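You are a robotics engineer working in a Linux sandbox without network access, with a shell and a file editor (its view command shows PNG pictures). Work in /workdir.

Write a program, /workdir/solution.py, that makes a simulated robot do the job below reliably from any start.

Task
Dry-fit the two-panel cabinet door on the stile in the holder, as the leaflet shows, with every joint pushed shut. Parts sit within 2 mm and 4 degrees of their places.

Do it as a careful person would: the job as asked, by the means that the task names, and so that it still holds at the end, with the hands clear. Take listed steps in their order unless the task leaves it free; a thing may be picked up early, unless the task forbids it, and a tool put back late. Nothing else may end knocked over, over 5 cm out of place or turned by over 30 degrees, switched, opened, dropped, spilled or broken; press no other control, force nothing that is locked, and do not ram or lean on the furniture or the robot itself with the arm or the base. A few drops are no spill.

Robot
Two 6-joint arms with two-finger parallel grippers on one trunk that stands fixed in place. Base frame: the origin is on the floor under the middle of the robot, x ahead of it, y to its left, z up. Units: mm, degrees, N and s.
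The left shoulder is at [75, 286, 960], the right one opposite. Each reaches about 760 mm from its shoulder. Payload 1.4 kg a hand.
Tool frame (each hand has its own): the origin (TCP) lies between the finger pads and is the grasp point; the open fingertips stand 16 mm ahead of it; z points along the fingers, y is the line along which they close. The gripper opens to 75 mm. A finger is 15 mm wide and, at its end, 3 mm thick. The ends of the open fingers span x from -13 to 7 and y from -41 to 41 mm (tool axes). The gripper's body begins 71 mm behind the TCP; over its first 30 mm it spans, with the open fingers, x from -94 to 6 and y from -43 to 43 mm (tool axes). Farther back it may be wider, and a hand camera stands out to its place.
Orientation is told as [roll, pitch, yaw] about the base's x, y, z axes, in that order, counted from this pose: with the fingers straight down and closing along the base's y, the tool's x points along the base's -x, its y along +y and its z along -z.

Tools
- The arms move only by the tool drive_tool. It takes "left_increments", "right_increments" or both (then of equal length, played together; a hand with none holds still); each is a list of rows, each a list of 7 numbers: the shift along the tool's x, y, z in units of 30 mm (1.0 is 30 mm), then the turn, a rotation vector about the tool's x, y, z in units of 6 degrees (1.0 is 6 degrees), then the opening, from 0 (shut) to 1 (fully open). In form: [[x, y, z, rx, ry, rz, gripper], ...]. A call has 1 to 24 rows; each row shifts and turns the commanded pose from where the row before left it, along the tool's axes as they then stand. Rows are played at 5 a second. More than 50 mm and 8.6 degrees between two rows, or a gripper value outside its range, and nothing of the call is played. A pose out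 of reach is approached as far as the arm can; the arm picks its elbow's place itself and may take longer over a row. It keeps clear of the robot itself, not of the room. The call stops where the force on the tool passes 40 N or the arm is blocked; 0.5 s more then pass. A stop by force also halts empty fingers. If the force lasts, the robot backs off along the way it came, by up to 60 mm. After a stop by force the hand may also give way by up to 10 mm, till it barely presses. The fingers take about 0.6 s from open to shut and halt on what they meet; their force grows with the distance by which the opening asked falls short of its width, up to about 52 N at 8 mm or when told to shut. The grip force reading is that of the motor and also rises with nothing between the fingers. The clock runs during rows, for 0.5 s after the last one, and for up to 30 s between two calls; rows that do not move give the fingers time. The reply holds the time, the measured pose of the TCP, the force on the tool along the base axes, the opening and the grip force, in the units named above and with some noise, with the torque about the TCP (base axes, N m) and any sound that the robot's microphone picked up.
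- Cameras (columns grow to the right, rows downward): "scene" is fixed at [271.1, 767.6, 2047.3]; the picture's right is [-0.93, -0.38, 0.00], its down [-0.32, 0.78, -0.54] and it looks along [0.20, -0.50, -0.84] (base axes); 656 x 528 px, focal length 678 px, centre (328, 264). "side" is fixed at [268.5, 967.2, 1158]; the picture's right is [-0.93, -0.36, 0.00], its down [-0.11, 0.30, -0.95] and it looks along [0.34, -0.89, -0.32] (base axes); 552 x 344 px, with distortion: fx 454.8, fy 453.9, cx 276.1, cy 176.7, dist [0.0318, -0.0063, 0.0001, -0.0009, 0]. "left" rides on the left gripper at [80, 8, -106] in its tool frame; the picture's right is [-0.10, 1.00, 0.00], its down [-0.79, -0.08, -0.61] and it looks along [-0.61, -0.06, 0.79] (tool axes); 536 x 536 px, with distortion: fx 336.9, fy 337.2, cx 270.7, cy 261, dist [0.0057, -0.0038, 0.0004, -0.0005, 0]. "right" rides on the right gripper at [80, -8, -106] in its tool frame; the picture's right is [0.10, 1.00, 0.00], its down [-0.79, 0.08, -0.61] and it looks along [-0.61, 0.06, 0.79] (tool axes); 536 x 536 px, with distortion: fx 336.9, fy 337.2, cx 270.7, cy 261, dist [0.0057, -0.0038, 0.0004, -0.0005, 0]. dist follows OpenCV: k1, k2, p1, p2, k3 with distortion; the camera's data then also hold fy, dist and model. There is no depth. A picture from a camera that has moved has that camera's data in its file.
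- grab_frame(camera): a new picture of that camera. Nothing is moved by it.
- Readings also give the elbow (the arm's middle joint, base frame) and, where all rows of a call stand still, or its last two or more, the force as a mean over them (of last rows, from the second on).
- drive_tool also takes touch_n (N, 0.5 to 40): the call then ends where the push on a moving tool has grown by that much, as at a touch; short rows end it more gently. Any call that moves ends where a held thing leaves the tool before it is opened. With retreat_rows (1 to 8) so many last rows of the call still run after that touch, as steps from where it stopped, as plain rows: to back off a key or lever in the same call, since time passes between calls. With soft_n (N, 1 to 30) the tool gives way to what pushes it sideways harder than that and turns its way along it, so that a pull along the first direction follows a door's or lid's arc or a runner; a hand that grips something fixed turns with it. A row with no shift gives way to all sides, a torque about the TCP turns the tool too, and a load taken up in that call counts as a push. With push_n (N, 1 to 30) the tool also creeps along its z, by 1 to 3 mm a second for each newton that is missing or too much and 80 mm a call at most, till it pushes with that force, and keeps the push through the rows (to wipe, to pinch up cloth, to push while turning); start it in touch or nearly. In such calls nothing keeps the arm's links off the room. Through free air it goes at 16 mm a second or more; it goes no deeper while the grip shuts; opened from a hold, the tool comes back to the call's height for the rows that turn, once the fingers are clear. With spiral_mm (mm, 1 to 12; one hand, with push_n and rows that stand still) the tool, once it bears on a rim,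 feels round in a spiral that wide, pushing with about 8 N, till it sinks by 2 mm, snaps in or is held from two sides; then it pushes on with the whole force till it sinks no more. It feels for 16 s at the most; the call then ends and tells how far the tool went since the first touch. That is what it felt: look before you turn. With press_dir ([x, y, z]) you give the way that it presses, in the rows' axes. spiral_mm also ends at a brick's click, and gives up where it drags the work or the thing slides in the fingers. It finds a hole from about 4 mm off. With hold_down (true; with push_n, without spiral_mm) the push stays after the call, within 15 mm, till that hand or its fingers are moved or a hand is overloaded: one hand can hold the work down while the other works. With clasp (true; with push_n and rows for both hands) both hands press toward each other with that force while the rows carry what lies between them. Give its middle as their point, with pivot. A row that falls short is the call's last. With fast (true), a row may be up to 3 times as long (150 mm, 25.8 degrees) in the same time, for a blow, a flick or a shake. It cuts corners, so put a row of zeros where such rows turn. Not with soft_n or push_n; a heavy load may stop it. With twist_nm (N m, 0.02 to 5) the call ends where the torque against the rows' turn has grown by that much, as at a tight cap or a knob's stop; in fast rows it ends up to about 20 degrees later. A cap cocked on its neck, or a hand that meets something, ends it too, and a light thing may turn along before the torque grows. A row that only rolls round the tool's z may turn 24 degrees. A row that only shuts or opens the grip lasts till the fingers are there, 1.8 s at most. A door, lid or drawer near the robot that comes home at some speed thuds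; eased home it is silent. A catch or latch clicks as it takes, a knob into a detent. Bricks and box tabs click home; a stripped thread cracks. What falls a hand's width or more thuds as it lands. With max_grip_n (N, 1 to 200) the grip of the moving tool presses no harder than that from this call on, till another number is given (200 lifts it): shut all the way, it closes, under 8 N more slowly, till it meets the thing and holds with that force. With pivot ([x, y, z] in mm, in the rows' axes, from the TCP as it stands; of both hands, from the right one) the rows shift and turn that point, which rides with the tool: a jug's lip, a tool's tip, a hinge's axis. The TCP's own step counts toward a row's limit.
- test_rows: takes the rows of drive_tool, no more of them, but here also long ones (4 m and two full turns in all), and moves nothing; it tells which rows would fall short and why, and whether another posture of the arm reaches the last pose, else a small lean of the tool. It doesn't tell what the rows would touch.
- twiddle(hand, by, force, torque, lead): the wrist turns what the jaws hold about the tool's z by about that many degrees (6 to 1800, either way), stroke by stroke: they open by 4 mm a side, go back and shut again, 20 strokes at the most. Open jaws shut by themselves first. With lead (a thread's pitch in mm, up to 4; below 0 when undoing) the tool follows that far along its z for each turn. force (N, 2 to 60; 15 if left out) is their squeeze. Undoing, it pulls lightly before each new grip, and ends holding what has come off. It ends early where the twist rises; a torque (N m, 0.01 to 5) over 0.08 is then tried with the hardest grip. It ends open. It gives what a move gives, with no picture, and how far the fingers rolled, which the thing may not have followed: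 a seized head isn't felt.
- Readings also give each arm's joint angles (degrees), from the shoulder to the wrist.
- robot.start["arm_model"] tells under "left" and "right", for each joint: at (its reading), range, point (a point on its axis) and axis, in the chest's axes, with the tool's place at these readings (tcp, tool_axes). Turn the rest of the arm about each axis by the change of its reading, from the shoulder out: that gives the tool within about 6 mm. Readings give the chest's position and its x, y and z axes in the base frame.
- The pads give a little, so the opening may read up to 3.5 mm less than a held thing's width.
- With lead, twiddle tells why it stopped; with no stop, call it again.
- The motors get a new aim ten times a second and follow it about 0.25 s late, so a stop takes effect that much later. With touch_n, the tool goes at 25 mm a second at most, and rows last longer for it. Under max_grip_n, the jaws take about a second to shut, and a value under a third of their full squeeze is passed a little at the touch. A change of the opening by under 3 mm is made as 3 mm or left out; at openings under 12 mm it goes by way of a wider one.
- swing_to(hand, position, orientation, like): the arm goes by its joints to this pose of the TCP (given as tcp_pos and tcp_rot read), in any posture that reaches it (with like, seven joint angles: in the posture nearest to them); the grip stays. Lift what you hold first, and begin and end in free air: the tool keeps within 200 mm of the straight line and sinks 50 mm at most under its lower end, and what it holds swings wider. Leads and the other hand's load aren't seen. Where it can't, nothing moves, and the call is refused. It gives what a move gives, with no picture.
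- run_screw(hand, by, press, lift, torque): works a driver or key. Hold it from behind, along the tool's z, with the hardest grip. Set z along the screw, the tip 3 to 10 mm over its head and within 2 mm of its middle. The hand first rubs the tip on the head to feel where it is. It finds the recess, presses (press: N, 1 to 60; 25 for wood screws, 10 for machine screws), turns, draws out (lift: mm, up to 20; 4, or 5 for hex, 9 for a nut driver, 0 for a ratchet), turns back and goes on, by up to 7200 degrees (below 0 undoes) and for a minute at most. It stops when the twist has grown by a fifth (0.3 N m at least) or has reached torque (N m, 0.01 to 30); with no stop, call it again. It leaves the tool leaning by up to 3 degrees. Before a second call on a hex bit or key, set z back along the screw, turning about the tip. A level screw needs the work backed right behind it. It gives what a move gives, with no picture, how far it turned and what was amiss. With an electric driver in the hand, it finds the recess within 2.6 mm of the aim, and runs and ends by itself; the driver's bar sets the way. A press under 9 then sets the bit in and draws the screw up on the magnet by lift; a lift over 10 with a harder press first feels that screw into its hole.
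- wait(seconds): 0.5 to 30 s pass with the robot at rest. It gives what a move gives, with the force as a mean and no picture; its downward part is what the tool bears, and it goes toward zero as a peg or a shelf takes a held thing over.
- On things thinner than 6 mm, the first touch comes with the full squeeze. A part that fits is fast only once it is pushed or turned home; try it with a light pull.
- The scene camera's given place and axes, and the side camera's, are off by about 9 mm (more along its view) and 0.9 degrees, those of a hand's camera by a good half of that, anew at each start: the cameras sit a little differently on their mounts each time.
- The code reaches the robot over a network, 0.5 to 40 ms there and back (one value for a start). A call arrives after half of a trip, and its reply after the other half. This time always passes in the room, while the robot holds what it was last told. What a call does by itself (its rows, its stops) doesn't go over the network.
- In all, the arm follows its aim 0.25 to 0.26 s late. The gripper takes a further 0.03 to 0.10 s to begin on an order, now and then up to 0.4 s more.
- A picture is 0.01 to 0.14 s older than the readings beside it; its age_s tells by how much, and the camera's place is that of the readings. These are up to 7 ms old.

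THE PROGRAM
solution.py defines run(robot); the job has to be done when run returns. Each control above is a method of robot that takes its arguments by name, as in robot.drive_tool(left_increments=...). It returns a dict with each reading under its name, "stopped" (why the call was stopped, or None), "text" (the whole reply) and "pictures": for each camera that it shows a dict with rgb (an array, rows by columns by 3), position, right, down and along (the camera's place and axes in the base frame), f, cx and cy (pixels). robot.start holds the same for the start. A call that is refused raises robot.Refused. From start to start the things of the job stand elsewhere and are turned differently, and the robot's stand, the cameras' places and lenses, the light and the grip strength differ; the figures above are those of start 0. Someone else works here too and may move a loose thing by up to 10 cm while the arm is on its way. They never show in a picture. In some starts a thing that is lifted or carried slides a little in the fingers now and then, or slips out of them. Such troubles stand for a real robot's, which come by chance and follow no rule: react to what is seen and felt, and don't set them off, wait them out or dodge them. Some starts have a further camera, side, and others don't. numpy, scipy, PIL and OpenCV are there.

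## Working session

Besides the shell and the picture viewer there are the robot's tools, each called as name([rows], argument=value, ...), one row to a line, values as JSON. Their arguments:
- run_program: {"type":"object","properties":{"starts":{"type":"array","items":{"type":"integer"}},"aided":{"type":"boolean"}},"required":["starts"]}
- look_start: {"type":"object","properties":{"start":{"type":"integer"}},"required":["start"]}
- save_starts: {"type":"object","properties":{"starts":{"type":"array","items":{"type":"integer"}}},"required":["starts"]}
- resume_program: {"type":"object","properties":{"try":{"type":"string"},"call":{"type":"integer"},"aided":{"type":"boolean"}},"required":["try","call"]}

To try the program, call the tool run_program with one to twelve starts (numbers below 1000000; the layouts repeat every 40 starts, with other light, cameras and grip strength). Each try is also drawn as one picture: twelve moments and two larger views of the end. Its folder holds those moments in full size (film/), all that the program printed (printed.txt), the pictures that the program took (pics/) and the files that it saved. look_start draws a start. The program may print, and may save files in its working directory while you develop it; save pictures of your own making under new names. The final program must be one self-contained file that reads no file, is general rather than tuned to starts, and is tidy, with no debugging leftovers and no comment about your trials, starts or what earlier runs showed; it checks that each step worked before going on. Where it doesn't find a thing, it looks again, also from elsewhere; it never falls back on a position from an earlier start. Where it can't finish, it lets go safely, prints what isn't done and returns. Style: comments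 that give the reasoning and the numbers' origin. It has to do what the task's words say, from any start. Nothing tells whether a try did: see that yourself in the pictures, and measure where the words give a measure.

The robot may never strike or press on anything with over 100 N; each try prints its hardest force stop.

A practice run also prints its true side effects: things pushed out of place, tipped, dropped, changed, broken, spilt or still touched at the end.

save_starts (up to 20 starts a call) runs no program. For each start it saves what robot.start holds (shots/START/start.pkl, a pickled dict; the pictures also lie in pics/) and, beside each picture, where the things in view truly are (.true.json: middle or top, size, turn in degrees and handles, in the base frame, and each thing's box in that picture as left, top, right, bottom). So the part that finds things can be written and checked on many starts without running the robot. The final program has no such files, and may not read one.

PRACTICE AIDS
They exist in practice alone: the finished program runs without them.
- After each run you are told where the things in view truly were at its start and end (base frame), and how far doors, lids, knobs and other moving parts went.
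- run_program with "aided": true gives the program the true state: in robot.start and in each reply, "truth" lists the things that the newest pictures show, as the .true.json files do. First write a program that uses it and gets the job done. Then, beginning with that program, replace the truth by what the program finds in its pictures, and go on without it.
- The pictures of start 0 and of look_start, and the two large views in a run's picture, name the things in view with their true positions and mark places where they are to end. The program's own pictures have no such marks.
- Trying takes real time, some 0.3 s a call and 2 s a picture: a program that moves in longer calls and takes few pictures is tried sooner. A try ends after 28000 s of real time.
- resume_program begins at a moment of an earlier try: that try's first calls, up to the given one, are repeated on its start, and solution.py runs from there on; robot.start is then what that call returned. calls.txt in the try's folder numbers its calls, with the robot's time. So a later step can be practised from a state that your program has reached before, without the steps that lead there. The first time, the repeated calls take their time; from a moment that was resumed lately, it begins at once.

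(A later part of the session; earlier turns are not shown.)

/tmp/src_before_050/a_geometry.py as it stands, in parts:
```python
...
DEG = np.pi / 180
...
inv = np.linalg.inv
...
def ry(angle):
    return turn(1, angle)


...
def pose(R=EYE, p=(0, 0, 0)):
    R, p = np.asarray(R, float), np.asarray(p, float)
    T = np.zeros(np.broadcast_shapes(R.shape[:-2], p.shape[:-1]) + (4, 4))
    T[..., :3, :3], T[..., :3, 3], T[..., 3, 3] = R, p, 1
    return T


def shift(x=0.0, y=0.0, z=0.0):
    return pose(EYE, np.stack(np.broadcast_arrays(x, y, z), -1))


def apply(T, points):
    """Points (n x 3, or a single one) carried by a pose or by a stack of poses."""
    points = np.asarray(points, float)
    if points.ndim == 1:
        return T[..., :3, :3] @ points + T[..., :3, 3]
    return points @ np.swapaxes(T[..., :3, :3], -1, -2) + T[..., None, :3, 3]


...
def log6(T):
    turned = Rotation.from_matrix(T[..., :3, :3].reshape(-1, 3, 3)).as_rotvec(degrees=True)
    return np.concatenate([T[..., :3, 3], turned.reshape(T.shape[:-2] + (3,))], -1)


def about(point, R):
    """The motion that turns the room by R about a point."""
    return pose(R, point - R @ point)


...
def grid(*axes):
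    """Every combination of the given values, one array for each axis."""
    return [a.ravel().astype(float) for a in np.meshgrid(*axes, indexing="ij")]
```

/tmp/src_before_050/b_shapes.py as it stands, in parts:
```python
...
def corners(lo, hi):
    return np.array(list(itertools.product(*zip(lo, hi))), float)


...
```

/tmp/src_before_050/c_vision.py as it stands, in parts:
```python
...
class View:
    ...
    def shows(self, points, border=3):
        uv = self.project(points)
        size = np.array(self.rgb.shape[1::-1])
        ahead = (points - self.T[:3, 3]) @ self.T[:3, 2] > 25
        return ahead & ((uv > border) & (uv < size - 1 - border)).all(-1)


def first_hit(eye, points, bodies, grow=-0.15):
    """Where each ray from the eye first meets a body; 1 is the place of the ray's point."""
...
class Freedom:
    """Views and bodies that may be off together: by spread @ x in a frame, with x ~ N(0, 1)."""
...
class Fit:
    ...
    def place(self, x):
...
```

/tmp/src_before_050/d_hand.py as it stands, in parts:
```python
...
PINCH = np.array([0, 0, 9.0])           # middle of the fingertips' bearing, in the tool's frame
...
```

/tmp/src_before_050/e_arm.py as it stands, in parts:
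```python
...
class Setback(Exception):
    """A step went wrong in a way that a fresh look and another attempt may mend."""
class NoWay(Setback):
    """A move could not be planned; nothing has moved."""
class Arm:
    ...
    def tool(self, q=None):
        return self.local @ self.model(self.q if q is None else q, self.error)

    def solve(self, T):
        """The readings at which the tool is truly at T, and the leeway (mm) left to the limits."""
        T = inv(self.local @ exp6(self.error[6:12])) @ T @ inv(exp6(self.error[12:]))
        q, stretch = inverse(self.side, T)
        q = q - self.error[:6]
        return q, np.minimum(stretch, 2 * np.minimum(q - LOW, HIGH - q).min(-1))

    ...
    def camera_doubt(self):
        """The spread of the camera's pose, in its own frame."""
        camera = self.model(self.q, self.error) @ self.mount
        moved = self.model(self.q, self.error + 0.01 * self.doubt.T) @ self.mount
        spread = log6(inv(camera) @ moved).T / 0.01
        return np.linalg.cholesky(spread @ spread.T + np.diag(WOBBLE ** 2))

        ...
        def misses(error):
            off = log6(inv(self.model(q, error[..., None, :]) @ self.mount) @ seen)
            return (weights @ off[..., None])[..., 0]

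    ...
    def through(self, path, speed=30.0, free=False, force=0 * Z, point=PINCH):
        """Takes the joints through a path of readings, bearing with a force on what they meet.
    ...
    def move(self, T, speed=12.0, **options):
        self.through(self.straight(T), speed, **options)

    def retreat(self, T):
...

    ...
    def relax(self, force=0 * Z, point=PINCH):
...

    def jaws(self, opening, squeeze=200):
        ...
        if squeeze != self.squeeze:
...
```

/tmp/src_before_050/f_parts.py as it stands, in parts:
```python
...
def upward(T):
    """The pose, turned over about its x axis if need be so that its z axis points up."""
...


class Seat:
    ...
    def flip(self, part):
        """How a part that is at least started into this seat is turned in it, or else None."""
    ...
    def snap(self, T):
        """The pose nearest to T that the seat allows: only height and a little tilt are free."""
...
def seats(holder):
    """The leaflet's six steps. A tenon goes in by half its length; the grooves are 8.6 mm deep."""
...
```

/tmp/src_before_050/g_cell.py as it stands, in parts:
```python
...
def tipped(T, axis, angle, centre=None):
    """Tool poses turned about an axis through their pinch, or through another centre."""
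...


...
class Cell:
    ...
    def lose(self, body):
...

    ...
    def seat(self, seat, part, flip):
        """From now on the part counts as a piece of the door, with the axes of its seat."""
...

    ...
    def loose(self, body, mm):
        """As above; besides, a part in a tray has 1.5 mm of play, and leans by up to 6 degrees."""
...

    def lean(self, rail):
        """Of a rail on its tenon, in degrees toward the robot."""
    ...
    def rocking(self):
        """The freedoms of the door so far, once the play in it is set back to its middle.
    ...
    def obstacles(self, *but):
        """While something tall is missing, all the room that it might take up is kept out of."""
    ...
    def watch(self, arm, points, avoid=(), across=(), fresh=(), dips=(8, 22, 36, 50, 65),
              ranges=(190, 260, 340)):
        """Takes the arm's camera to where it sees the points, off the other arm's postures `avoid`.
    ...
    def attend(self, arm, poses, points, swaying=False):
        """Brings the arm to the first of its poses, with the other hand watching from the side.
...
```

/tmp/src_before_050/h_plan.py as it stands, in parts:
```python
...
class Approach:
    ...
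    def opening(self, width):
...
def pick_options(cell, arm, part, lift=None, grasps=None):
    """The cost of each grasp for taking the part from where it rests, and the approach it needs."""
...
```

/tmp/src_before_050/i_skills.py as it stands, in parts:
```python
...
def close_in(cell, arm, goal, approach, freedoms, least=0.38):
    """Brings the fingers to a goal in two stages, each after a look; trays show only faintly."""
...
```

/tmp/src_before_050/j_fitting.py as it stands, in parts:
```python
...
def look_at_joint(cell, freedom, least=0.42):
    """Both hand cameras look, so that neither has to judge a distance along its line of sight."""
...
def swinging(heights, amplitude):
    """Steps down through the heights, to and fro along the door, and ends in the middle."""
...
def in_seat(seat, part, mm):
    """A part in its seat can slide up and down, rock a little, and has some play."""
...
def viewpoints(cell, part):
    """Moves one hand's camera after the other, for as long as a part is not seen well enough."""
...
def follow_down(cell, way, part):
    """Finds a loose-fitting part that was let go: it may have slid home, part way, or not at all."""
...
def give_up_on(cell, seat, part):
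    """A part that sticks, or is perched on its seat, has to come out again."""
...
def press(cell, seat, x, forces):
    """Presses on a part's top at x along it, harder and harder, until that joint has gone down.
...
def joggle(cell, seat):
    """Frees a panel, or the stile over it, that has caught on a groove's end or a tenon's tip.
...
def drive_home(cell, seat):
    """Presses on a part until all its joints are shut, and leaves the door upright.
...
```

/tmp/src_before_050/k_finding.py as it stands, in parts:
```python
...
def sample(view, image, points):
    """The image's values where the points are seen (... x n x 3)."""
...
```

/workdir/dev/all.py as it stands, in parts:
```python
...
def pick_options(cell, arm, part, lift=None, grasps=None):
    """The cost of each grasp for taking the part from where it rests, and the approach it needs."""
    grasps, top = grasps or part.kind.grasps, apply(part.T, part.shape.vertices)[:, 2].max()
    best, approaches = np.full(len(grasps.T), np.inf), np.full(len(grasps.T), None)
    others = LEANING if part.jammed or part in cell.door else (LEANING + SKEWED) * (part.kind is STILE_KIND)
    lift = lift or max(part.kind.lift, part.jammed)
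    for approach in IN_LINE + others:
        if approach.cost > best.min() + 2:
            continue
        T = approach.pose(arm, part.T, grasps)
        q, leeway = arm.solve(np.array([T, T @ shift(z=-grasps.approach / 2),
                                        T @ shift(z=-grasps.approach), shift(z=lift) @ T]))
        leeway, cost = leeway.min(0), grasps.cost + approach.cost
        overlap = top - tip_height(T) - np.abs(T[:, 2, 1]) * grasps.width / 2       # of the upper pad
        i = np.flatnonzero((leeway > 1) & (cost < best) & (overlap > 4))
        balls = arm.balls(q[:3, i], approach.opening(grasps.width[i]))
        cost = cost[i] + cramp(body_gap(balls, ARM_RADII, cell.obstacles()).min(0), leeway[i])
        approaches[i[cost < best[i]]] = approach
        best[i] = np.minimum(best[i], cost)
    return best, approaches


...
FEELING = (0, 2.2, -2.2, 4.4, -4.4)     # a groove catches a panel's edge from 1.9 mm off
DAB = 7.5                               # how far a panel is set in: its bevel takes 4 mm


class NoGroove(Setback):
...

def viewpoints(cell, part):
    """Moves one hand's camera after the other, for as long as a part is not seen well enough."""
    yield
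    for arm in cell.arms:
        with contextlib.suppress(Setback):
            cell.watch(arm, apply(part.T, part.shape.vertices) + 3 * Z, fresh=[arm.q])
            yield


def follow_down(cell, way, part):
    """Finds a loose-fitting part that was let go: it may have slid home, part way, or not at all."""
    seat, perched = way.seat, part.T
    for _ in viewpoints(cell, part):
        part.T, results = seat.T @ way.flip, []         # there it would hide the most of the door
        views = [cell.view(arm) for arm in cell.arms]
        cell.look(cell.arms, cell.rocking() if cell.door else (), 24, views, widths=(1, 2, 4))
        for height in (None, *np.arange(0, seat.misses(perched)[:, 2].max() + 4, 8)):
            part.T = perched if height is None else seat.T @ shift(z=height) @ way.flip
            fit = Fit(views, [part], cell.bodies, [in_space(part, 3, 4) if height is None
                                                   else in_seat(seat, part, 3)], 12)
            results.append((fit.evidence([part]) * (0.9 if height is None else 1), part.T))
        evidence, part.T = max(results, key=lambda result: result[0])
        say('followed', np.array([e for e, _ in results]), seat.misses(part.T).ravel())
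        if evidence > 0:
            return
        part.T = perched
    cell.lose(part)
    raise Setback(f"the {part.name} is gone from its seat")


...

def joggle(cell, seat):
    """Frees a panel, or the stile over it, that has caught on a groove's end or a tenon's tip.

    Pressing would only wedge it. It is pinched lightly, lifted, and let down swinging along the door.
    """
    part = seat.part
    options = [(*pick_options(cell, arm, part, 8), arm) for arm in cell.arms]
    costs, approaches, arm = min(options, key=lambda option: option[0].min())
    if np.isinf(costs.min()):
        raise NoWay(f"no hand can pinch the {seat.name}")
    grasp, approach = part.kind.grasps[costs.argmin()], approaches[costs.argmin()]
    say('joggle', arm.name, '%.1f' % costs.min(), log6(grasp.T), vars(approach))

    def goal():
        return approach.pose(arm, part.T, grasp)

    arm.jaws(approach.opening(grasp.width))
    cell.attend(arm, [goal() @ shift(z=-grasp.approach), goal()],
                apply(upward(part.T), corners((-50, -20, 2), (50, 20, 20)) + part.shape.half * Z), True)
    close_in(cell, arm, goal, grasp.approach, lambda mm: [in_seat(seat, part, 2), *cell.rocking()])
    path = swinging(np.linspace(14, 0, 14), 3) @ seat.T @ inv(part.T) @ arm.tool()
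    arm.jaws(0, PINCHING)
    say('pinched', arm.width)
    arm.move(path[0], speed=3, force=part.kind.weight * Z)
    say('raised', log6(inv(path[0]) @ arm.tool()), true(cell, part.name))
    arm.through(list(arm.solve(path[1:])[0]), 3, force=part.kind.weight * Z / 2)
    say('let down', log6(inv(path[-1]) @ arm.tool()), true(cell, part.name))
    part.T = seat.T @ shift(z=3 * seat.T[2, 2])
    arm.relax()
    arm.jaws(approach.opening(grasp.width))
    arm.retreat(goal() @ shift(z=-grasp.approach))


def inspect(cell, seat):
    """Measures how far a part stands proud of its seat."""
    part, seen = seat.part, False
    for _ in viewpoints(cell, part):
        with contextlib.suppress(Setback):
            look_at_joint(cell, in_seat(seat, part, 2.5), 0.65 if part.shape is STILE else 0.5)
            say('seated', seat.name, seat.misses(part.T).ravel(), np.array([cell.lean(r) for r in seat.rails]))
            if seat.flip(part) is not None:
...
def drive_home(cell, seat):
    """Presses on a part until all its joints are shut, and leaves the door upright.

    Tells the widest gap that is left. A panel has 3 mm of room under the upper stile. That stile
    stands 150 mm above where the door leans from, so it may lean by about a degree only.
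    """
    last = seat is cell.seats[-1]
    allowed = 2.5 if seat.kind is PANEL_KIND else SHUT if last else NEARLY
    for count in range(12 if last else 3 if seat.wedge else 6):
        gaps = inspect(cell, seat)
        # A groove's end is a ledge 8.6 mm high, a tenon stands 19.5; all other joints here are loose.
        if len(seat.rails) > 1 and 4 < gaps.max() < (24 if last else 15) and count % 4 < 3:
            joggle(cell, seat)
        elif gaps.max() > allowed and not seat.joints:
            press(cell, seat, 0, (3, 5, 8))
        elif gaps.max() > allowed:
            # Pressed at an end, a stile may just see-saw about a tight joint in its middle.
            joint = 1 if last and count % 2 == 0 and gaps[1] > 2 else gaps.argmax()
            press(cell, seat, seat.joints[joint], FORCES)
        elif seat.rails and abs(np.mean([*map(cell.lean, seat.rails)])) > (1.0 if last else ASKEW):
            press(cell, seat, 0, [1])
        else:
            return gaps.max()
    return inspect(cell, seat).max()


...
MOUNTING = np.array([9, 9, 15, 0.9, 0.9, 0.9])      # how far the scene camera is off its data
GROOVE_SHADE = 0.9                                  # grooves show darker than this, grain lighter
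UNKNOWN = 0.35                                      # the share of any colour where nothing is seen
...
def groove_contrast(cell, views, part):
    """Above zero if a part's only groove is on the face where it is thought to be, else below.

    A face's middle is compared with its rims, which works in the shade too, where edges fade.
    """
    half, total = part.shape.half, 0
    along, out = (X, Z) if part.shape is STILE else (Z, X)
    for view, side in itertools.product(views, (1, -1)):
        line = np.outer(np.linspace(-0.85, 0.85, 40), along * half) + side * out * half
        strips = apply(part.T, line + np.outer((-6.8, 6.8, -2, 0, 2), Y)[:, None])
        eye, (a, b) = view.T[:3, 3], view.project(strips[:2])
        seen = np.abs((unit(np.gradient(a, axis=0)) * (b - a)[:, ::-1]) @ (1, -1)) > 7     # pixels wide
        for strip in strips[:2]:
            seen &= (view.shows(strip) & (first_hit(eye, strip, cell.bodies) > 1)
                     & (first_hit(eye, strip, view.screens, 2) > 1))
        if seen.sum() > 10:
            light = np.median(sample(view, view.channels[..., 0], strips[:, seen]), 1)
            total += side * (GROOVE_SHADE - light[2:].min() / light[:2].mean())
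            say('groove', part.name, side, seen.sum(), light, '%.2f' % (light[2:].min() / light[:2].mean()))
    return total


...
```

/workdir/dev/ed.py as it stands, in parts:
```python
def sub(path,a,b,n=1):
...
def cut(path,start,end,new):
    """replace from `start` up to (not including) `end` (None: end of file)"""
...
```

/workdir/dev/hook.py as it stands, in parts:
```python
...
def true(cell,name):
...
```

```bash
cd /workdir; grep -h "] groove stile" runs/049_*/trace.txt runs/048_*/trace.txt | awk '{print $NF}' | sort -n | awk '{b=int($1*20)/20; c[b]++} END {for (k in c) print k, c[k]}' | sort -n | tr '\n' ';'; echo; grep -h "] groove rail" runs/049_*/trace.txt runs/048_*/trace.txt | awk '{print $NF}' | sort -n | awk '{b=int($1*20)/20; c[b]++} END {for (k in c) print k, c[k]}' | sort -n | tr '\n' ';'; sed -n 100,183p src/b_shapes.py
```

```text
0.25 1;0.3 3;0.35 8;0.4 7;0.45 5;0.5 7;0.55 8;0.6 1;0.65 2;0.7 2;0.75 2;0.8 4;0.85 2;0.9 4;0.95 8;1 9;1.05 1;1.15 1;
0.15 1;0.2 5;0.25 10;0.3 5;0.35 1;0.4 3;0.45 5;0.5 4;0.55 3;0.6 1;0.65 1;0.7 2;0.75 1;0.85 3;0.9 7;0.95 7;1 10;1.05 2;

def holder_shape():
    """The origin is where the middle of the seated stile is; the plate's top is 22.5 below."""
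    shape, floor = Shape(5.0), -22.5
    shape.box((-197.5, -45, floor - PLATE), (197.5, 45, floor))
    for s in (-1, 1):
        x0, x1 = sorted((80.4 * s, 140 * s))
        shape.box((x0, 10.4, floor), (x1, 33.7, floor + BLOCKS))
        shape.box((x0, -33.7, floor), (x1, -10.4, floor + BLOCKS))
        x0, x1 = sorted((181.2 * s, 195.4 * s))
        shape.box((x0, -30, floor), (x1, 30, floor + 15.8))
    return shape.done()


def lofted_shape(rings, spacing, colour):
    """A convex solid from a stack of polygons, each with the same number of corners."""
    ends = [np.tile(unit(a.mean(0) - b.mean(0)), (len(a), 1)) for a, b in (rings[:2], rings[:1:-1])]
    faces = [unit(np.cross(np.roll(a, -1, 0) - a, b - a)) for a, b in zip(rings, rings[1:])]
    faces = [ends[0], *faces, ends[1]]
    shape = Shape(spacing, colour).solid(np.vstack(rings))
    for k, ring in enumerate(rings):
        for i in range(len(ring)):
            shape.edge(ring[i], ring[(i + 1) % len(ring)], faces[k][i], faces[k + 1][i])
            if k + 1 < len(rings):
                shape.edge(ring[i], rings[k + 1][i], faces[k + 1][i - 1], faces[k + 1][i])
    return shape.done()


def tenon_shape():
    """20 x 8 x 39 mm, of eight-sided section, tapering by 1.3 mm toward both ends."""
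    def ring(w, t, bevel, z):
        half = [(w, t - bevel), (w - bevel, t), (bevel - w, t), (-w, t - bevel)]
        return np.array([(s * x, s * y, z) for s in (1, -1) for x, y in half])

    return lofted_shape([ring(8.7, 2.8, 1.6, -19.5), ring(10, 4, 2.3, -16.8), ring(10, 4, 2.3, 16.8),
                         ring(8.7, 2.8, 1.6, 19.5)], 2.0, "beech")


def panel_shape():
    """121 x 6 x 144 mm; over the last 4 mm all round, both faces slope to a 3 mm edge."""
    ring = np.array([(1, 0, -1), (-1, 0, -1), (-1, 0, 1), (1, 0, 1)])
    return lofted_shape([ring * (60.5 - inset, 0, 72 - inset) + y * Y
                         for y, inset in ((-3, 4), (-1.5, 0), (1.5, 0), (3, 4))], 4.0, "orange")


def leaflet_shape():
    """An A3 card that leans back by 30 degrees on a prop; the origin is on the bench."""
    shape = Shape(10.0, "white")
    rim = np.array([(-210, -96, 0), (210, -96, 0), (210, 52, 259), (-210, 52, 259)])
    face = unit(np.cross(rim[1] - rim[0], rim[2] - rim[1]))
    for a, b in zip(rim, np.roll(rim, -1, 0)):
        out = 0.01 * unit(np.cross(b - a, face))
        shape.edge(a, b, out + face, out - face)
    shape.solid(np.vstack([rim, rim - face])).done()
    shape.middle, shape.half = bounds(corners((-210, -96, 0), (210, 97, 265)))
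    shape.boxes = [bounds(corners((-210, 0.57 * z - 96, 0), (210, 97 - z / 7, z + 22)))
                   for z in range(0, 250, 22)]
    return shape


def block_shape(size, colour=None):
    half = np.array(size) / 2
    return Shape(colour=colour).box(-half, half).done()


STILE = stile_shape()
NARROW_RAIL = rail_shape(45, (1,))
WIDE_RAIL = rail_shape(56, (-1, 1))
HOLDER = holder_shape()
PANEL = panel_shape()
BLOCK = block_shape((116, 140, 18), "brown")
STAND = block_shape((150, 100, 26), "brown")
LEAFLET = leaflet_shape()
TENON = tenon_shape()


class Body:
    jammed = 0.0                        # if it sticks in a seat, how far it has to be lifted out

    def __init__(self, name, shape, T, carrier=None):
        self.name, self.shape, self.T = name, shape, T
        self.examined = False           # whether a hand's camera has seen it where it is now
        self.carrier = carrier          # the block or stand that it stands in
```

```bash
cd /workdir; cat rs; cat dev/stub.py; sed -n 1,200p dev/hook.py; ls runs/049_start188 | grep -v "^L"
```

```text
#!/bin/bash
# rs RUN STATEFILE ONLY [SETBACKS] : a stub that resumes
printf 'import os; os.environ["OMP_NUM_THREADS"]="1"\nimport sys\nsys.path.insert(0,"/workdir/dev")\nimport hook\nhook.LIMIT[0]=%s\ndef run(robot): hook.resume(robot,"/workdir/runs/%s/%s.pkl",only=%s)\n' ${4:-2} $1 $2 ${3:-99} > /workdir/solution.py
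import os; os.environ['OMP_NUM_THREADS']='1'
import sys; sys.path.insert(0,'/workdir/dev')
import hook
hook.LIMIT[0]=9
def run(robot): hook.go(robot)
"""development logging: overlays of every look, trace of every call"""
from sim import *
import core
LOG=open('trace.txt','w'); N=[0,0]
def say(*a): print(f'[{N[1]}]',*a,file=LOG,flush=True)
core.say=say
_look=Cell.look
def look(self,arms,freedoms=(),reach=12,views=None,least=SOFT,widths=(1,)):
    t=time.time(); before={b:b.T for b in self.bodies}
    fit=_look(self,arms,freedoms,reach,views,least,widths); N[0]+=1; freedoms=fit.freedoms[:len(freedoms)]
    ims=[]; at=0
    for v in fit.views:
        im=cv2.resize(v.rgb[:,:,::-1],None,fx=3,fy=3,interpolation=cv2.INTER_CUBIC); c=[]
        for e in fit.edges:
            if e.view is not v: continue
            for u,m,w in zip(e.uv,fit.matched[at:],e.weight): cv2.circle(im,(int((u[0]+.5)*3),int((u[1]+.5)*3)),1,(0,255,0) if m>.45*w else (0,0,255),-1)
            at+=len(e.uv)
            if freedoms and e.body is freedoms[0].members[0] and len(e.uv): c=e.uv
        ims.append(cv2.resize(im,None,fx=1/3,fy=1/3,interpolation=cv2.INTER_AREA))
        x,y=np.clip((np.mean(c,0) if len(c) else v.centre)*3-268,0,np.array(im.shape[1::-1])-536).astype(int); ims.append(im[y:y+536,x:x+536])
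    mosaic(ims,2,f'L{N[0]:03d}.jpg')
    say(f'look L{N[0]:03d}',[a.name for a in arms],fit.found,'sup %.2f/%d'%fit.support(),*['| %s %.2f/%d'%(f.members[0].name,*fit.support(f.members))+' '+str(f.spread@f.x) for f in freedoms],'cam %.1f/%.1f'%tuple(np.max([norm((f.spread@f.x).reshape(2,3)) for f in fit.freedoms[len(freedoms):]],0)),'%.1fs'%(time.time()-t))
    return fit
Cell.look=look
class Spy:
    def __init__(s,robot): s.r=robot; s.start=robot.start; s.Refused=robot.Refused; s.truth=None; s.last={}; s.seen={}
    def __getattr__(s,n):
        def f(**k):
            r=getattr(s.r,n)(**k); N[1]+=1
            if n=='grab_frame' and k['camera'] in ('scene','side'):
                if k['camera'] not in s.last: pickle.dump(r['pictures'][k['camera']],open(k['camera']+'.pkl','wb'))
                s.last.update(r['pictures'])
            if r.get('truth'):
                s.truth=r['truth']
                for t in s.truth:
                    if t['name'] in ('tenon block','panel stand'):
                        p=np.r_[t['centre'],t['yaw']]; o=s.seen.setdefault(t['name'],p)
                        if norm(p-o)>2.5: say('MOVED',t['name'],p-o); s.seen[t['name']]=p
            extra=[l for l in r['text'].split('\n') if l and not l.startswith(('clock','left_','right_','chest','left joints','right joints','stops so far'))] if n!='grab_frame' else ''
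            if extra: say(n,extra)
            return r
        return f
def true(cell,name):
    return [(t['centre'],t['yaw'],t['tilt']) for t in cell.robot.truth or [] if name in t['name']]
def show(views,bodies,scene):
    N[0]+=1; mosaic([draw(v,bodies,scene,2,col=(0,0,255)) for v in views],1,f'L{N[0]:03d}.jpg'); say(f'show L{N[0]:03d}')
core.show=show
_survey=core.survey
def survey(cell):
    try: _survey(cell)
    finally:
        if cell.robot.last.get('scene') and cell.scene is not None:
            v=View(cell.robot.last['scene']); v.T=cell.scene; show([v],cell.bodies,cell.bodies)
core.survey=survey
_drive=core.drive_home
def drive_home(cell,seat):
    r=_drive(cell,seat)
    say('true',r,[t for t in true(cell,seat.part.name) if norm(np.array(t[0])-seat.T[:3,3])<45])
    return r
core.drive_home=drive_home
_complete=core.complete
def complete(cell,seat):
    dump(cell,f'state{N[1]:04d}.pkl'); _complete(cell,seat)
core.complete=complete
_regain=core.regain
def regain(cell):
    dump(cell,f'setback{N[1]:04d}.pkl'); _regain(cell)
core.regain=regain
core.true=true
def resume(robot,path,prepare=None,only=99):
    import traceback
    robot=Spy(robot); cell=undump(path,robot)
    for a in cell.arms: a.read(robot.start); a.anchor()
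    try:
        todo=cell.open_seats()[:only]
        if prepare: prepare(cell)
        for seat in todo: persist(cell,functools.partial(complete,cell,seat))
        if only==99: persist(cell,functools.partial(finish,cell))
    except Exception: say(traceback.format_exc()[-1500:]); print('EXC')
    print('calls',N[1])
def go(robot):
    import traceback
    core.print=lambda *a: (say('PRINT',*a), print(*a) if 'setback' not in a[0] else 0)
    t=time.time()
    try: core.run(Spy(robot))
    except Exception: say(traceback.format_exc()[-1500:]); print('EXC')
    print('calls',N[1],'%.0fs'%(time.time()-t))
LAG=open('lag.txt','w')
def log_lag(arm,q,travel): print(arm.name,N[1],'miss',np.round(q-arm.q,2).tolist(),'lag',np.round(arm.aim-arm.q,2).tolist(),'mm %.1f'%norm((arm.tool(q)-arm.tool())[:3,3]),file=LAG,flush=True)
core.log_lag=log_lag
def log_lag(arm,q,travel,kind='move'):
    load=arm.lead(q, Z * arm.held.kind.weight, inv(arm.grasp)[:3, 3]) if arm.held else np.zeros(6)
    print(json.dumps([arm.name,N[1],kind]+[np.round(v,3).tolist() for v in (q,travel,arm.aim,arm.q,load)]),file=LAG,flush=True)
core.log_lag=log_lag
def stand_test(robot):
    import traceback, types
    robot=Spy(robot); cell=Cell(robot)
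    core.print=lambda *a: say('PRINT',*a)
    def one():
        for count in range(4):
            if not (cell.left.held or cell.right.held):
                survey(cell)
                part=min([b for b in cell.bodies if b.shape is PANEL and b.carrier],key=lambda p:min(pick_cost(cell,p),9)+p.T[0,3]/200)
                say('pick cost',pick_cost(cell,part),true(cell,'stand'))
                if pick_cost(cell,part)>.3+.2*count:
                    dump(cell,f'state{N[1]:04d}.pkl'); bring_round(cell,part.carrier); continue
                o=min([(*pick_options(cell,a,part),a) for a in cell.arms],key=lambda o:o[0].min()); i=o[0].argmin()
                take(cell,types.SimpleNamespace(arm=o[2],grasp=part.kind.grasps[i],approach=IN_LINE[0]),part)
            return put_down(cell,cell.left if cell.left.held else cell.right)
    try:
        for arm in cell.arms: arm.anchor()
        persist(cell,functools.partial(find_holder,cell),3); cell.missing+=kit()
        for k in range(2): say('===== panel',k); persist(cell,one,3)
        say('===== back'); dump(cell,f'state{N[1]:04d}.pkl'); persist(cell,functools.partial(put_back,cell),3)
        say('end',true(cell,'stand'))
    except Exception: say(traceback.format_exc()[-1500:]); print('EXC')
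    print('calls',N[1])
class Enough(Exception): pass
LIMIT=[99,0]
def regain(cell):
    dump(cell,f'setback{N[1]:04d}.pkl'); LIMIT[1]+=1
    if LIMIT[1]>=LIMIT[0]: raise Enough()
    _regain(cell)
core.regain=regain
def first(robot,n=1):
    import traceback
    core.print=lambda *a: say('PRINT',*a)
    robot=Spy(robot); cell=Cell(robot)
    try:
        for arm in cell.arms: arm.anchor()
        persist(cell,functools.partial(take_stock,cell),4)
        for seat in cell.seats[:n]: persist(cell,functools.partial(complete,cell,seat))
    except Exception: say(traceback.format_exc()[-1500:]); print('EXC')
    print('calls',N[1])
calls.txt
film
film.png
lag.txt
pics
printed.txt
scene.pkl
setback0753.pkl
setback0775.pkl
setback0796.pkl
setback0817.pkl
setback0823.pkl
setback0826.pkl
setback0829.pkl
setback0832.pkl
setback0835.pkl
solution.py
state0062.pkl
state0163.pkl
state0230.pkl
state0272.pkl
state0327.pkl
state0373.pkl
state0419.pkl
state0477.pkl
state0553.pkl
state0760.pkl
state0780.pkl
state0802.pkl
state0822.pkl
state0825.pkl
state0828.pkl
state0831.pkl
state0834.pkl
trace.txt
```

```bash
cd /workdir; sed -n '/^class Freedom/,$p' src/c_vision.py; cat dev/t56.py
```

```text
class Freedom:
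    """Views and bodies that may be off together: by spread @ x in a frame, with x ~ N(0, 1)."""

    def __init__(self, members, frame, spread, vital=True):
        spread = np.array(spread, float)
        self.members, self.frame = members, frame.copy()
        self.vital = vital              # a look is of no use unless it bears these members out
        self.spread = np.diag(spread)[:, spread > 0] if spread.ndim == 1 else spread
        self.x = np.zeros(self.spread.shape[1])

    def motion(self):
        return self.frame @ exp6(self.spread @ self.x) @ inv(self.frame)

    def jacobian(self, edges):
        sign = (edges.body in self.members) - (edges.view in self.members)
        R, origin = self.frame[:3, :3], self.frame[:3, 3]
        turning = np.cross(edges.P - origin, edges.rate) * DEG
        return sign * np.hstack([edges.rate @ R, turning @ R]) @ self.spread


def on_bench(body, mm, degrees):
    return Freedom([body], pose(EYE, body.T[:3, 3]), [mm, mm, 0, 0, 0, degrees])


def in_space(member, mm, degrees):
    return Freedom([member], member.T, [mm] * 3 + [degrees] * 3)


class Fit:
    """Moves the members of the freedoms to where the edges of `bodies` match the views best."""

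    STEP = 0.5                          # pixels between two samples of a profile
    CLUSTER = 0.2                       # neighbouring samples err together, so each counts less

    def __init__(self, views, bodies, scene, freedoms, reach=12):
        self.views, self.bodies, self.scene, self.freedoms = views, bodies, scene, freedoms
        self.origin = {m: m.T for f in freedoms for m in f.members}
        self.x = np.zeros(sum(len(f.x) for f in freedoms))
        self.rng = np.random.default_rng(0)
        while reach > 5:
            self.improve(reach, starts=40)
            reach = reach / 2.5
        self.improve(4)
        self.improve(2.5)

    def place(self, x):
        self.x, at = x, 0
        for member, T in self.origin.items():
            member.T = T
        for freedom in self.freedoms:
            freedom.x = x[at:at + len(freedom.x)]
            at += len(freedom.x)
            motion = freedom.motion()
            for member in freedom.members:
                member.T = motion @ member.T

    def improve(self, reach, starts=1):
        """One linearised round: find the peaks across all edges, then the x that meets most."""
        self.edges = [Edges(v, b, self.scene) for v in self.views for b in self.bodies]
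        offsets = np.arange(-int(reach) - 1, int(reach) + 1.01, self.STEP)
        profile, gain = np.concatenate([e.profiles(offsets) for e in self.edges], 1)
        weight = np.concatenate([e.weight for e in self.edges])
        size = len(self.x)
        self.matched, self.information, self.score = np.zeros(len(weight)), np.eye(size), 0.0
        if not len(weight):
            return
        J = np.vstack([np.hstack([f.jacobian(e) for f in self.freedoms] + [e.P[:, :0]])
                       for e in self.edges])
        peak_at, peak_trust = self.nearest_peaks(profile, gain, offsets)
        rows = np.arange(len(weight))

        def lookup(dx):
            moved = dx @ J.T
            column = np.clip((moved - offsets[0]) / self.STEP + 0.5, 0, len(offsets) - 1).astype(int)
            return peak_at[rows, column] - moved, peak_trust[rows, column] * weight

        def merit(dx, width):
            miss, trust = lookup(dx)
            prior = ((self.x + dx) ** 2).sum(1) / 2
            return (trust / (1 + (miss / width) ** 2)).sum(1) - prior / 0.6

        dx, widths = np.zeros((1, size)), (1.2, 0.8, 0.6, 0.5)
        if starts > 1 and size:
            # Starting guesses follow the prior, cut down to what the profiles can tell.
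            spread = np.eye(size) + J.T @ (J * weight[:, None]) / weight.sum() * 12 / reach ** 2
            dx = self.rng.normal(size=(1200, size)) @ np.linalg.cholesky(np.linalg.inv(spread)).T
            dx[0] = 0
            rank = merit(dx, 1 + reach / 12)
            rank[0] = np.inf
            dx = dx[np.argsort(-rank)[:starts]]
            widths = np.geomspace(1 + reach / 8, 0.7, 7)
        for width in widths:
            miss, trust = lookup(dx)
            w = trust / (1 + (miss / (1.5 * width)) ** 2) ** 2 * self.CLUSTER / width ** 2
            H = np.swapaxes(J * w[:, :, None], 1, 2) @ J + np.eye(size)
            dx = dx + np.linalg.solve(H, ((w * miss) @ J - self.x - dx)[..., None])[..., 0]
        merits = merit(dx, 0.9)
        best = int(np.argmax(merits))
        miss, trust = lookup(dx[best:best + 1])
        self.matched = (trust / (1 + (miss / 1.2) ** 4))[0]
        self.information, self.score = H[best], merits[best]
        self.place(self.x + dx[best])

    def nearest_peaks(self, profile, gain, offsets):
        """For each offset the most attractive peak near it, and how far to trust that peak."""
        left, mid, right = profile[:, :-2], profile[:, 1:-1], profile[:, 2:]
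        height = np.where((mid >= left) & (mid > right) & (mid > 2), mid * gain[:, 1:-1], 0)
        place = offsets[1:-1] + self.STEP / 2 * (left - right) / np.minimum(left - 2 * mid + right,
                                                                            -1e-6)
        # Wood grain gives slopes of up to about 5 levels a pixel, true edges mostly over 12.
        trust = np.minimum(height / 12, 1) ** 1.5 * np.sqrt(
            height / np.maximum(cv2.dilate(height, np.ones((1, 13))), 1e-6))
        order = np.argsort(-height, axis=1)[:, :min(2 + len(offsets) // 10, 10)]
        place, trust = (np.take_along_axis(a, order, 1)[:, None] for a in (place, trust))
        pick = (trust / (1.5 + np.abs(place - offsets[:, None]))).argmax(2)
        return (np.take_along_axis(place[:, 0], pick, 1), np.take_along_axis(trust[:, 0], pick, 1))

    def support(self, bodies=None, view=None):
        """The share of the expected edge length that was found, and that length in samples."""
        found = expected = at = 0
        for e in self.edges:
            if (bodies is None or e.body in bodies) and view in (None, e.view):
                found += self.matched[at:at + len(e.weight)].sum()
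                expected += e.weight.sum()
            at += len(e.weight)
        return found / max(expected, 1e-6), expected

    def evidence(self, bodies):
        """Edge found less edge missed, for telling rival poses of the bodies apart."""
        share, length = self.support(bodies)
        return (share - 0.4) * length

    def covariance(self, freedom):
        """Of the freedom's shift and turn, in its own frame."""
        at = sum(len(f.x) for f in self.freedoms[:self.freedoms.index(freedom)])
        part = slice(at, at + len(freedom.x))
        return freedom.spread @ np.linalg.inv(self.information)[part, part] @ freedom.spread.T
from sim import *
np.set_printoptions(precision=1,suppress=True,linewidth=200)
def top(cell,part,grasps=None,lift=None):
    for arm in cell.arms:
        c,a=pick_options(cell,arm,part,lift,grasps); g=grasps or part.kind.grasps
        for i in cheapest(c,3): print('  ',arm.name,'%.1f'%c[i],apply(g.T[i],PINCH),g.T[i][:3,2],a[i].lean,a[i].slant,a[i].spare)
cell=undump('../runs/049_start174/state0059.pkl',Fake(14))
for b in cell.bodies: print(b.name,b.T[:3,3],b.T[:3,0])
part=choose(cell,cell.seats[0]); print('now'); top(cell,part); top(cell,part,STILE_ENDS,10)
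cell.bodies=[b for b in cell.bodies if b.shape is not PANEL]; print('stand empty'); top(cell,part); print('ends'); top(cell,part,STILE_ENDS,10)
for s in cell.seats[:-1]:
    s.part=Part(s.name.split()[-1],s.kind,s.upright); cell.door.append(s.part); cell.bodies.append(s.part)
print('door'); top(cell,part); print('ends'); top(cell,part,STILE_ENDS,10)
cell=undump('../runs/049_start185/state0068.pkl',Fake(25))
for b in cell.bodies: print(b.name,b.T[:3,3],b.T[:3,0])
part=choose(cell,cell.seats[0]); T0=part.T
for dy,ang in ((0,0),(50,0),(100,0),(0,10),(0,20),(0,30),(0,40)):
    part.T=shift(0,dy)@about(np.array([655,245,0.]),rz(ang))@T0; print(dy,ang,part.T[:3,3]); top(cell,part)
```

```bash
cd /workdir; PYTHONPATH=dev python3 - <<'E'
from ed import *
sub('k',"GROOVE_SHADE = 0.9                                  #","GROOVE_SHADE = 0.85                                 #")
sub('k',"""        for strip in strips[:2]:
            seen &= (view.shows(strip) & (first_hit(eye, strip, cell.bodies) > 1)
                     & (first_hit(eye, strip, view.screens, 2) > 1))
        if seen.sum() > 10:
            light = np.median(sample(view, view.channels[..., 0], strips[:, seen]), 1)
            total += side * (GROOVE_SHADE - light[2:].min() / light[:2].mean())
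""","""        for strip, body in itertools.product(strips[:2], cell.bodies + view.screens):
            # What has been seen only from afar may hide more than it is thought to.
            doubt = 0 if body is part else 2 if (body.carrier or body).examined or body in view.screens else 8
            seen &= view.shows(strip) & (first_hit(eye, strip, [body], doubt) > 1)
        if seen.sum() > 10:
            light = np.median(sample(view, view.channels[..., 0], strips[:, seen]), 1)
            total += side * (GROOVE_SHADE - light[2:].min() / light[:2].mean()) * (light.max() > 40)
""")
cut('j','def viewpoints(','def follow_down(','''def viewpoints(cell, part):
    """Moves one hand's camera after the other, for as long as a part is not seen well enough.

    A panel has to be seen face on: from aside, the edges of its bevel run together.
    """
    sheet = part.shape is PANEL
    if not sheet:
        yield None
    for arm in sorted(cell.arms, key=lambda arm: -arm.side * part.T[1, 3]):
        with contextlib.suppress(Setback):
            cell.watch(arm, apply(part.T, part.shape.vertices) + 3 * Z, across=[2 * Y, Z] * sheet,
                       fresh=[] if sheet else [arm.q])
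            yield arm


''')
cut('j','def joggle(','def drive_home(','''def joggle(cell, seat):
    """Frees a panel, or the stile over it, that has caught on a groove's end or a tenon's tip.

    Pressing would only wedge it, so it is pinched lightly and lifted. The stile is let down swinging
    along the door. A panel's foot is turned toward its lower corner, which stays in the groove;
    pinched on that side of its middle, the panel swings that way by its own weight too.
    """
    part, grasps = seat.part, seat.kind.grasps[:]
    ends = seat.misses(part.T)[:, 2]
    downhill = upward(seat.T)[:3, 0] * np.sign(ends[0] - ends[1])
    if part.shape is PANEL:
        grasps.cost = np.abs((apply(part.T @ grasps.T, PINCH) - part.T[:3, 3]) @ downhill - 18) / 25
    options = [(*pick_options(cell, arm, part, 8, grasps), arm) for arm in cell.arms]
    costs, approaches, arm = min(options, key=lambda option: option[0].min())
    if np.isinf(costs.min()):
        raise NoWay(f"no hand can pinch the {seat.name}")
    grasp, approach = grasps[costs.argmin()], approaches[costs.argmin()]
    say('joggle', arm.name, '%.1f' % costs.min(), apply(grasp.T, PINCH), grasp.T[:3, 2], vars(approach))

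    def goal():
        return approach.pose(arm, part.T, grasp)

    arm.jaws(approach.opening(grasp.width))
    cell.attend(arm, [goal() @ shift(z=-grasp.approach), goal()],
                apply(upward(part.T), corners((-50, -20, 2), (50, 20, 20)) + part.shape.half * Z), True)
    close_in(cell, arm, goal, grasp.approach, lambda mm: [in_seat(seat, part, 2), *cell.rocking()])
    if part.shape is PANEL:
        rise = max((LEDGE - ends.min()) / 2, 2)
        path = shift(z=[rise, rise, 0, -3]) @ tipped(arm.tool(), np.cross(downhill, Z), np.c_[[1.5, 3, 4, 5]])
    else:
        path = swinging(np.linspace(14, 0, 14), 3) @ seat.T @ inv(part.T) @ arm.tool()
    arm.jaws(0, PINCHING)
    say('pinched', arm.width)
    arm.move(path[0], speed=3, force=part.kind.weight * Z)
    say('raised', log6(inv(path[0]) @ arm.tool()), (arm.tool() - path[0])[:3, 3], true(cell, part.name))
    arm.through(list(arm.solve(path[1:])[0]), 3, force=part.kind.weight * Z / 2)
    say('let down', log6(inv(path[-1]) @ arm.tool()), (arm.tool() - path[-1])[:3, 3], true(cell, part.name))
    part.T = seat.T @ shift(z=3 * seat.T[2, 2])
    arm.relax()
    arm.jaws(approach.opening(grasp.width))
    arm.retreat(goal() @ shift(z=-grasp.approach))


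def likeliest_rest(cell, seat, arm):
    """Tries each way in which a panel can rest, lest one edge of its bevel be taken for the other."""
    part, view, results = seat.part, cell.view(arm), []
    ends = np.array(grid(*[(0, LEDGE / 2, LEDGE)] * 2)).T
    for a, b in [seat.misses(part.T)[:, 2], *ends[[0, 2, 4, 5, 6, 7]]]:
        freedoms = [*cell.rocking(), Freedom([view], view.T, arm.camera_doubt())]
        part.T = seat.T @ shift(z=(a + b) / 2) @ about(-PANEL.half * Z, ry((a - b) / 121 / DEG))
        fit = Fit([view], cell.fixed, cell.bodies, [in_seat(seat, part, 1), *freedoms], 14)
        evidence = fit.evidence(None)
        fit.place(0 * fit.x)
        results.append((evidence, part.T))
    say('rests', np.array([e for e, _ in results]))
    return max(results, key=lambda result: result[0])[1]


def inspect(cell, seat):
    """Measures how far a part stands proud of its seat."""
    part, seen = seat.part, False
    for arm in viewpoints(cell, part):
        with contextlib.suppress(Setback):
            if part.shape is PANEL:
                part.T = likeliest_rest(cell, seat, arm)
            look_at_joint(cell, in_seat(seat, part, 1.2 if part.shape is PANEL else 2.5),
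                          0.65 if part.shape is STILE else 0.5)
            say('seated', seat.name, seat.misses(part.T).ravel(), np.array([cell.lean(r) for r in seat.rails]), true(cell, 'panel') * (part.shape is PANEL))
            if seat.flip(part) is not None:
                gaps, part.T = seat.gaps(part.T), seat.snap(part.T)
                return gaps
            seen = True
    if seen:
        give_up_on(cell, seat, part)
    cell.lose(part)
    raise Setback(f"the {part.name} is not in its seat")


''')
sub('j','''    last = seat is cell.seats[-1]
    allowed = 2.5 if seat.kind is PANEL_KIND else SHUT if last else NEARLY
    for count in range(12 if last else 3 if seat.wedge else 6):
        gaps = inspect(cell, seat)
        # A groove's end is a ledge 8.6 mm high, a tenon stands 19.5; all other joints here are loose.
        if len(seat.rails) > 1 and 4 < gaps.max() < (24 if last else 15) and count % 4 < 3:
            joggle(cell, seat)
        elif gaps.max() > allowed and not seat.joints:
            press(cell, seat, 0, (3, 5, 8))
''','''    last, sheet = seat is cell.seats[-1], seat.kind is PANEL_KIND
    allowed = 2.5 if sheet else SHUT if last else NEARLY
    for count in range(12 if last or sheet else 3 if seat.wedge else 6):
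        gaps = inspect(cell, seat)
        # Loose fits may catch on a groove's end, or on a tenon's tip 19.5 mm up. A panel that is high
        # at both corners is first pressed, which takes one of them down into the groove.
        caught = 4 < gaps.max() < (LEDGE + 6 if sheet else 24 * last)
        if caught and (count % 4 < 3 if last else count % 2 or gaps.min() < allowed):
            joggle(cell, seat)
        elif gaps.max() > allowed and not seat.joints:
            press(cell, seat, 0, (3, 5) if caught else (3, 5, 8))
''')
sub('j',"DAB = 7.5                               # how far a panel is set in: its bevel takes 4 mm\n","""DAB = 7.5                               # how far a panel is set in: its bevel takes 4 mm
LEDGE = 8.6                             # the depth of the stile's groove, on whose ends a panel may catch
""")
sub('h',"""        leeway, cost = leeway.min(0), grasps.cost + approach.cost
""","""        leeway, cost = leeway.min(0), grasps.cost + approach.cost + binding
""")
sub('h',"""    lift = lift or max(part.kind.lift, part.jammed)
""","""    lift = lift or max(part.kind.lift, part.jammed)
    binding = bool(part.jammed) * np.abs(apply(grasps.T, PINCH)[:, 0]) / 40     # if drawn out by a corner
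""")
sub('h',"""cell.obstacles()).min(0), leeway[i])
        approaches""","""cell.obstacles()).min(0), leeway[i], placed)
        approaches""")
sub('h',"""    others = LEANING if part.jammed or part in cell.door else (LEANING + SKEWED) * (part.kind is STILE_KIND)
""","""    placed = bool(part.jammed) or part in cell.door
    others = LEANING if placed else (LEANING + SKEWED) * (part.kind is STILE_KIND)
""")
E
sed -n '/^def grid/,/^$/p;/^def shift/,/^$/p;/^def about/,/^$/p' src/a_geometry.py; sed -n '/^def body_gap/,/^def [a-z]*_x/p' src/*.py | head -40; grep -n "HAND_BALLS =" -B8 -A14 src/d_hand.py; sed -n '/    def move/,/    def shove/p' src/e_arm.py
```

```text
def shift(x=0.0, y=0.0, z=0.0):
    return pose(EYE, np.stack(np.broadcast_arrays(x, y, z), -1))

def about(point, R):
    """The motion that turns the room by R about a point."""
    return pose(R, point - R @ point)

def grid(*axes):
    """Every combination of the given values, one array for each axis."""
    return [a.ravel().astype(float) for a in np.meshgrid(*axes, indexing="ij")]
def body_gap(centres, radii, bodies, bench=True):
    """The least gap between each set of balls in a stack and the bodies, up to 60 mm."""
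    gap = np.minimum((centres[..., 2] - TABLE - radii).min(-1) if bench else 60, 60)
    gap = gap + np.zeros(centres.shape[:-2])
    flat, radii = centres.reshape(-1, *centres.shape[-2:]), np.asarray(radii, float)
    for body in bodies if len(flat) else ():
        near = box_gaps(flat, radii, body.T @ shift(*body.shape.middle), body.shape.half)
        sets, balls = np.nonzero(near < gap.reshape(-1, 1))
        for middle, half in body.shape.boxes:
            found = box_gaps(flat[sets, balls], radii[balls], body.T @ shift(*middle), half)
            least = gap.flatten()
            np.minimum.at(least, sets, found)
            gap = least.reshape(gap.shape)
    return gap


def overlaps(points, bodies):
    return body_gap(points, np.zeros(len(points)), bodies, bench=False) < 0


# ---------------------------------------------------------------------------
# One arm: where it truly is, and how to make its soft joints go where they should
# ---------------------------------------------------------------------------

# The joints act like springs to their aims (N m a degree) and trail them by their friction
# (degrees); both follow from the torques and lags that the readings show.
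STIFFNESS = np.array([80, 80, 80, 10, 10, 10]) * DEG
FRICTION = np.array([0.15, 0.42, 0.12, 0.1, 0.15, 0.15])
# Weights that the motors do not allow for may hang at these points: the link, then x, y and z.
BURDENS = np.array([(1, 0, 0, 200), (2, -60, 0, 200), (3, 0, 0, 74), (6, 0, 0, 0), (6, -90, 0, -100),
                    (6, 50, 40, -100), (6, 50, -40, -100)])
# How far the readings may be off: six joint zeros, the shoulder's pose, the tool's pose.
DOUBT = np.array([1.5, 1.5, 1.5, 4, 2, 2, 25, 22, 10, 1, 1, 1.2, 1.5, 1.5, 1.5, 0.6, 0.6, 0.6])
WOBBLE = np.array([1.0, 1.0, 1.0, 0.25, 0.25, 0.25])     # what that model leaves unexplained
LONGEST_LEAD = 215.0                    # with its aim 240 mm ahead, the arm counts as blocked


class Setback(Exception):
    """A step went wrong in a way that a fresh look and another attempt may mend."""

107-        for x in np.linspace(x0 + r, x1 - r, 4 if z > -40 else 6):
108-            balls += [(x, sign * (y0 + r), z, r, sign) for sign in (-1, 1)]
109-    balls += [(x, y, -75, 17, 0) for x, y in zip(*grid(np.linspace(-80, -8, 5), (-32, -11, 11, 32)))]
110-    balls += [(-44, 0, z, 36, 0) for z in (-105, -135, -166)] + [(-82, 0, -95, 20, 0)]
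111-    balls += [(x, 0, -125 + x / 10, 9, 0) for x in range(0, 80, 12)]        # the camera's rod
112-    return np.array(balls + [(86, 0, -114, 24, 0)])                          # the camera
113-
114-
115:HAND_BALLS = hand_balls()
116-FINGER_BALLS = HAND_BALLS[:, 4] != 0
117-# The rest of the arm: the number of the link, then x, y, z and radius in its frame.
118-LINK_BALLS = np.array([(1, 0, 0, z, 48) for z in (90, 150, 210, 264)]
119-                      + [(2, -60, 0, z, 46) for z in (30, 85, 140, 195, 245)]
120-                      + [(3, -25, 0, 35, 45), (3, -62, 0, 74, 38)])
121-ARM_RADII = np.concatenate([HAND_BALLS[:, 3], LINK_BALLS[:, 4]])
122-
123-
124-def hand_centres(T, opening):
125-    spread = np.asarray(opening)[..., None, None] / 2 * np.outer(HAND_BALLS[:, 4], Y)
126-    return apply(T, HAND_BALLS[:, :3] + spread)
127-
128-
129-def box_gaps(centres, radii, T, half):
    def move(self, T, speed=12.0, **options):
        self.through(self.straight(T), speed, **options)

    def retreat(self, T):
        self.through(self.straight(T, False), 12)

    def settle(self, T, within=1.2, tries=4, points=(PINCH,), free=True):
        """Moves to T and nudges until some points of the tool are there: the joints stick and slip."""
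        self.move(T, 12 if free else 3, free=free)
        goal, _ = self.solve(T)  # dev
        for attempt in range(tries):
            miss = norm((apply(self.tool(), points) - apply(T, points)) * (1, 1, 0.5)).max()
            if miss < within:
                break
            if miss > 6: say('FAR', attempt, self.name, log6(inv(T) @ self.tool()), goal - self.q, self.force)
            if miss > 8 and attempt > 1:
                raise Setback(f"something holds the {self.name} arm back")
            nudge = exp6(0.8 * log6(inv(self.tool()) @ T))
            before = self.q  # dev
            self.glide([inverse(self.side, forward(self.side, self.aim) @ nudge)[0]])
            log_lag(self, goal, self.q - before, 'nudge')

    def shove(self, travel, force, point=PINCH, aside=0 * Z, sway=1.0):
```

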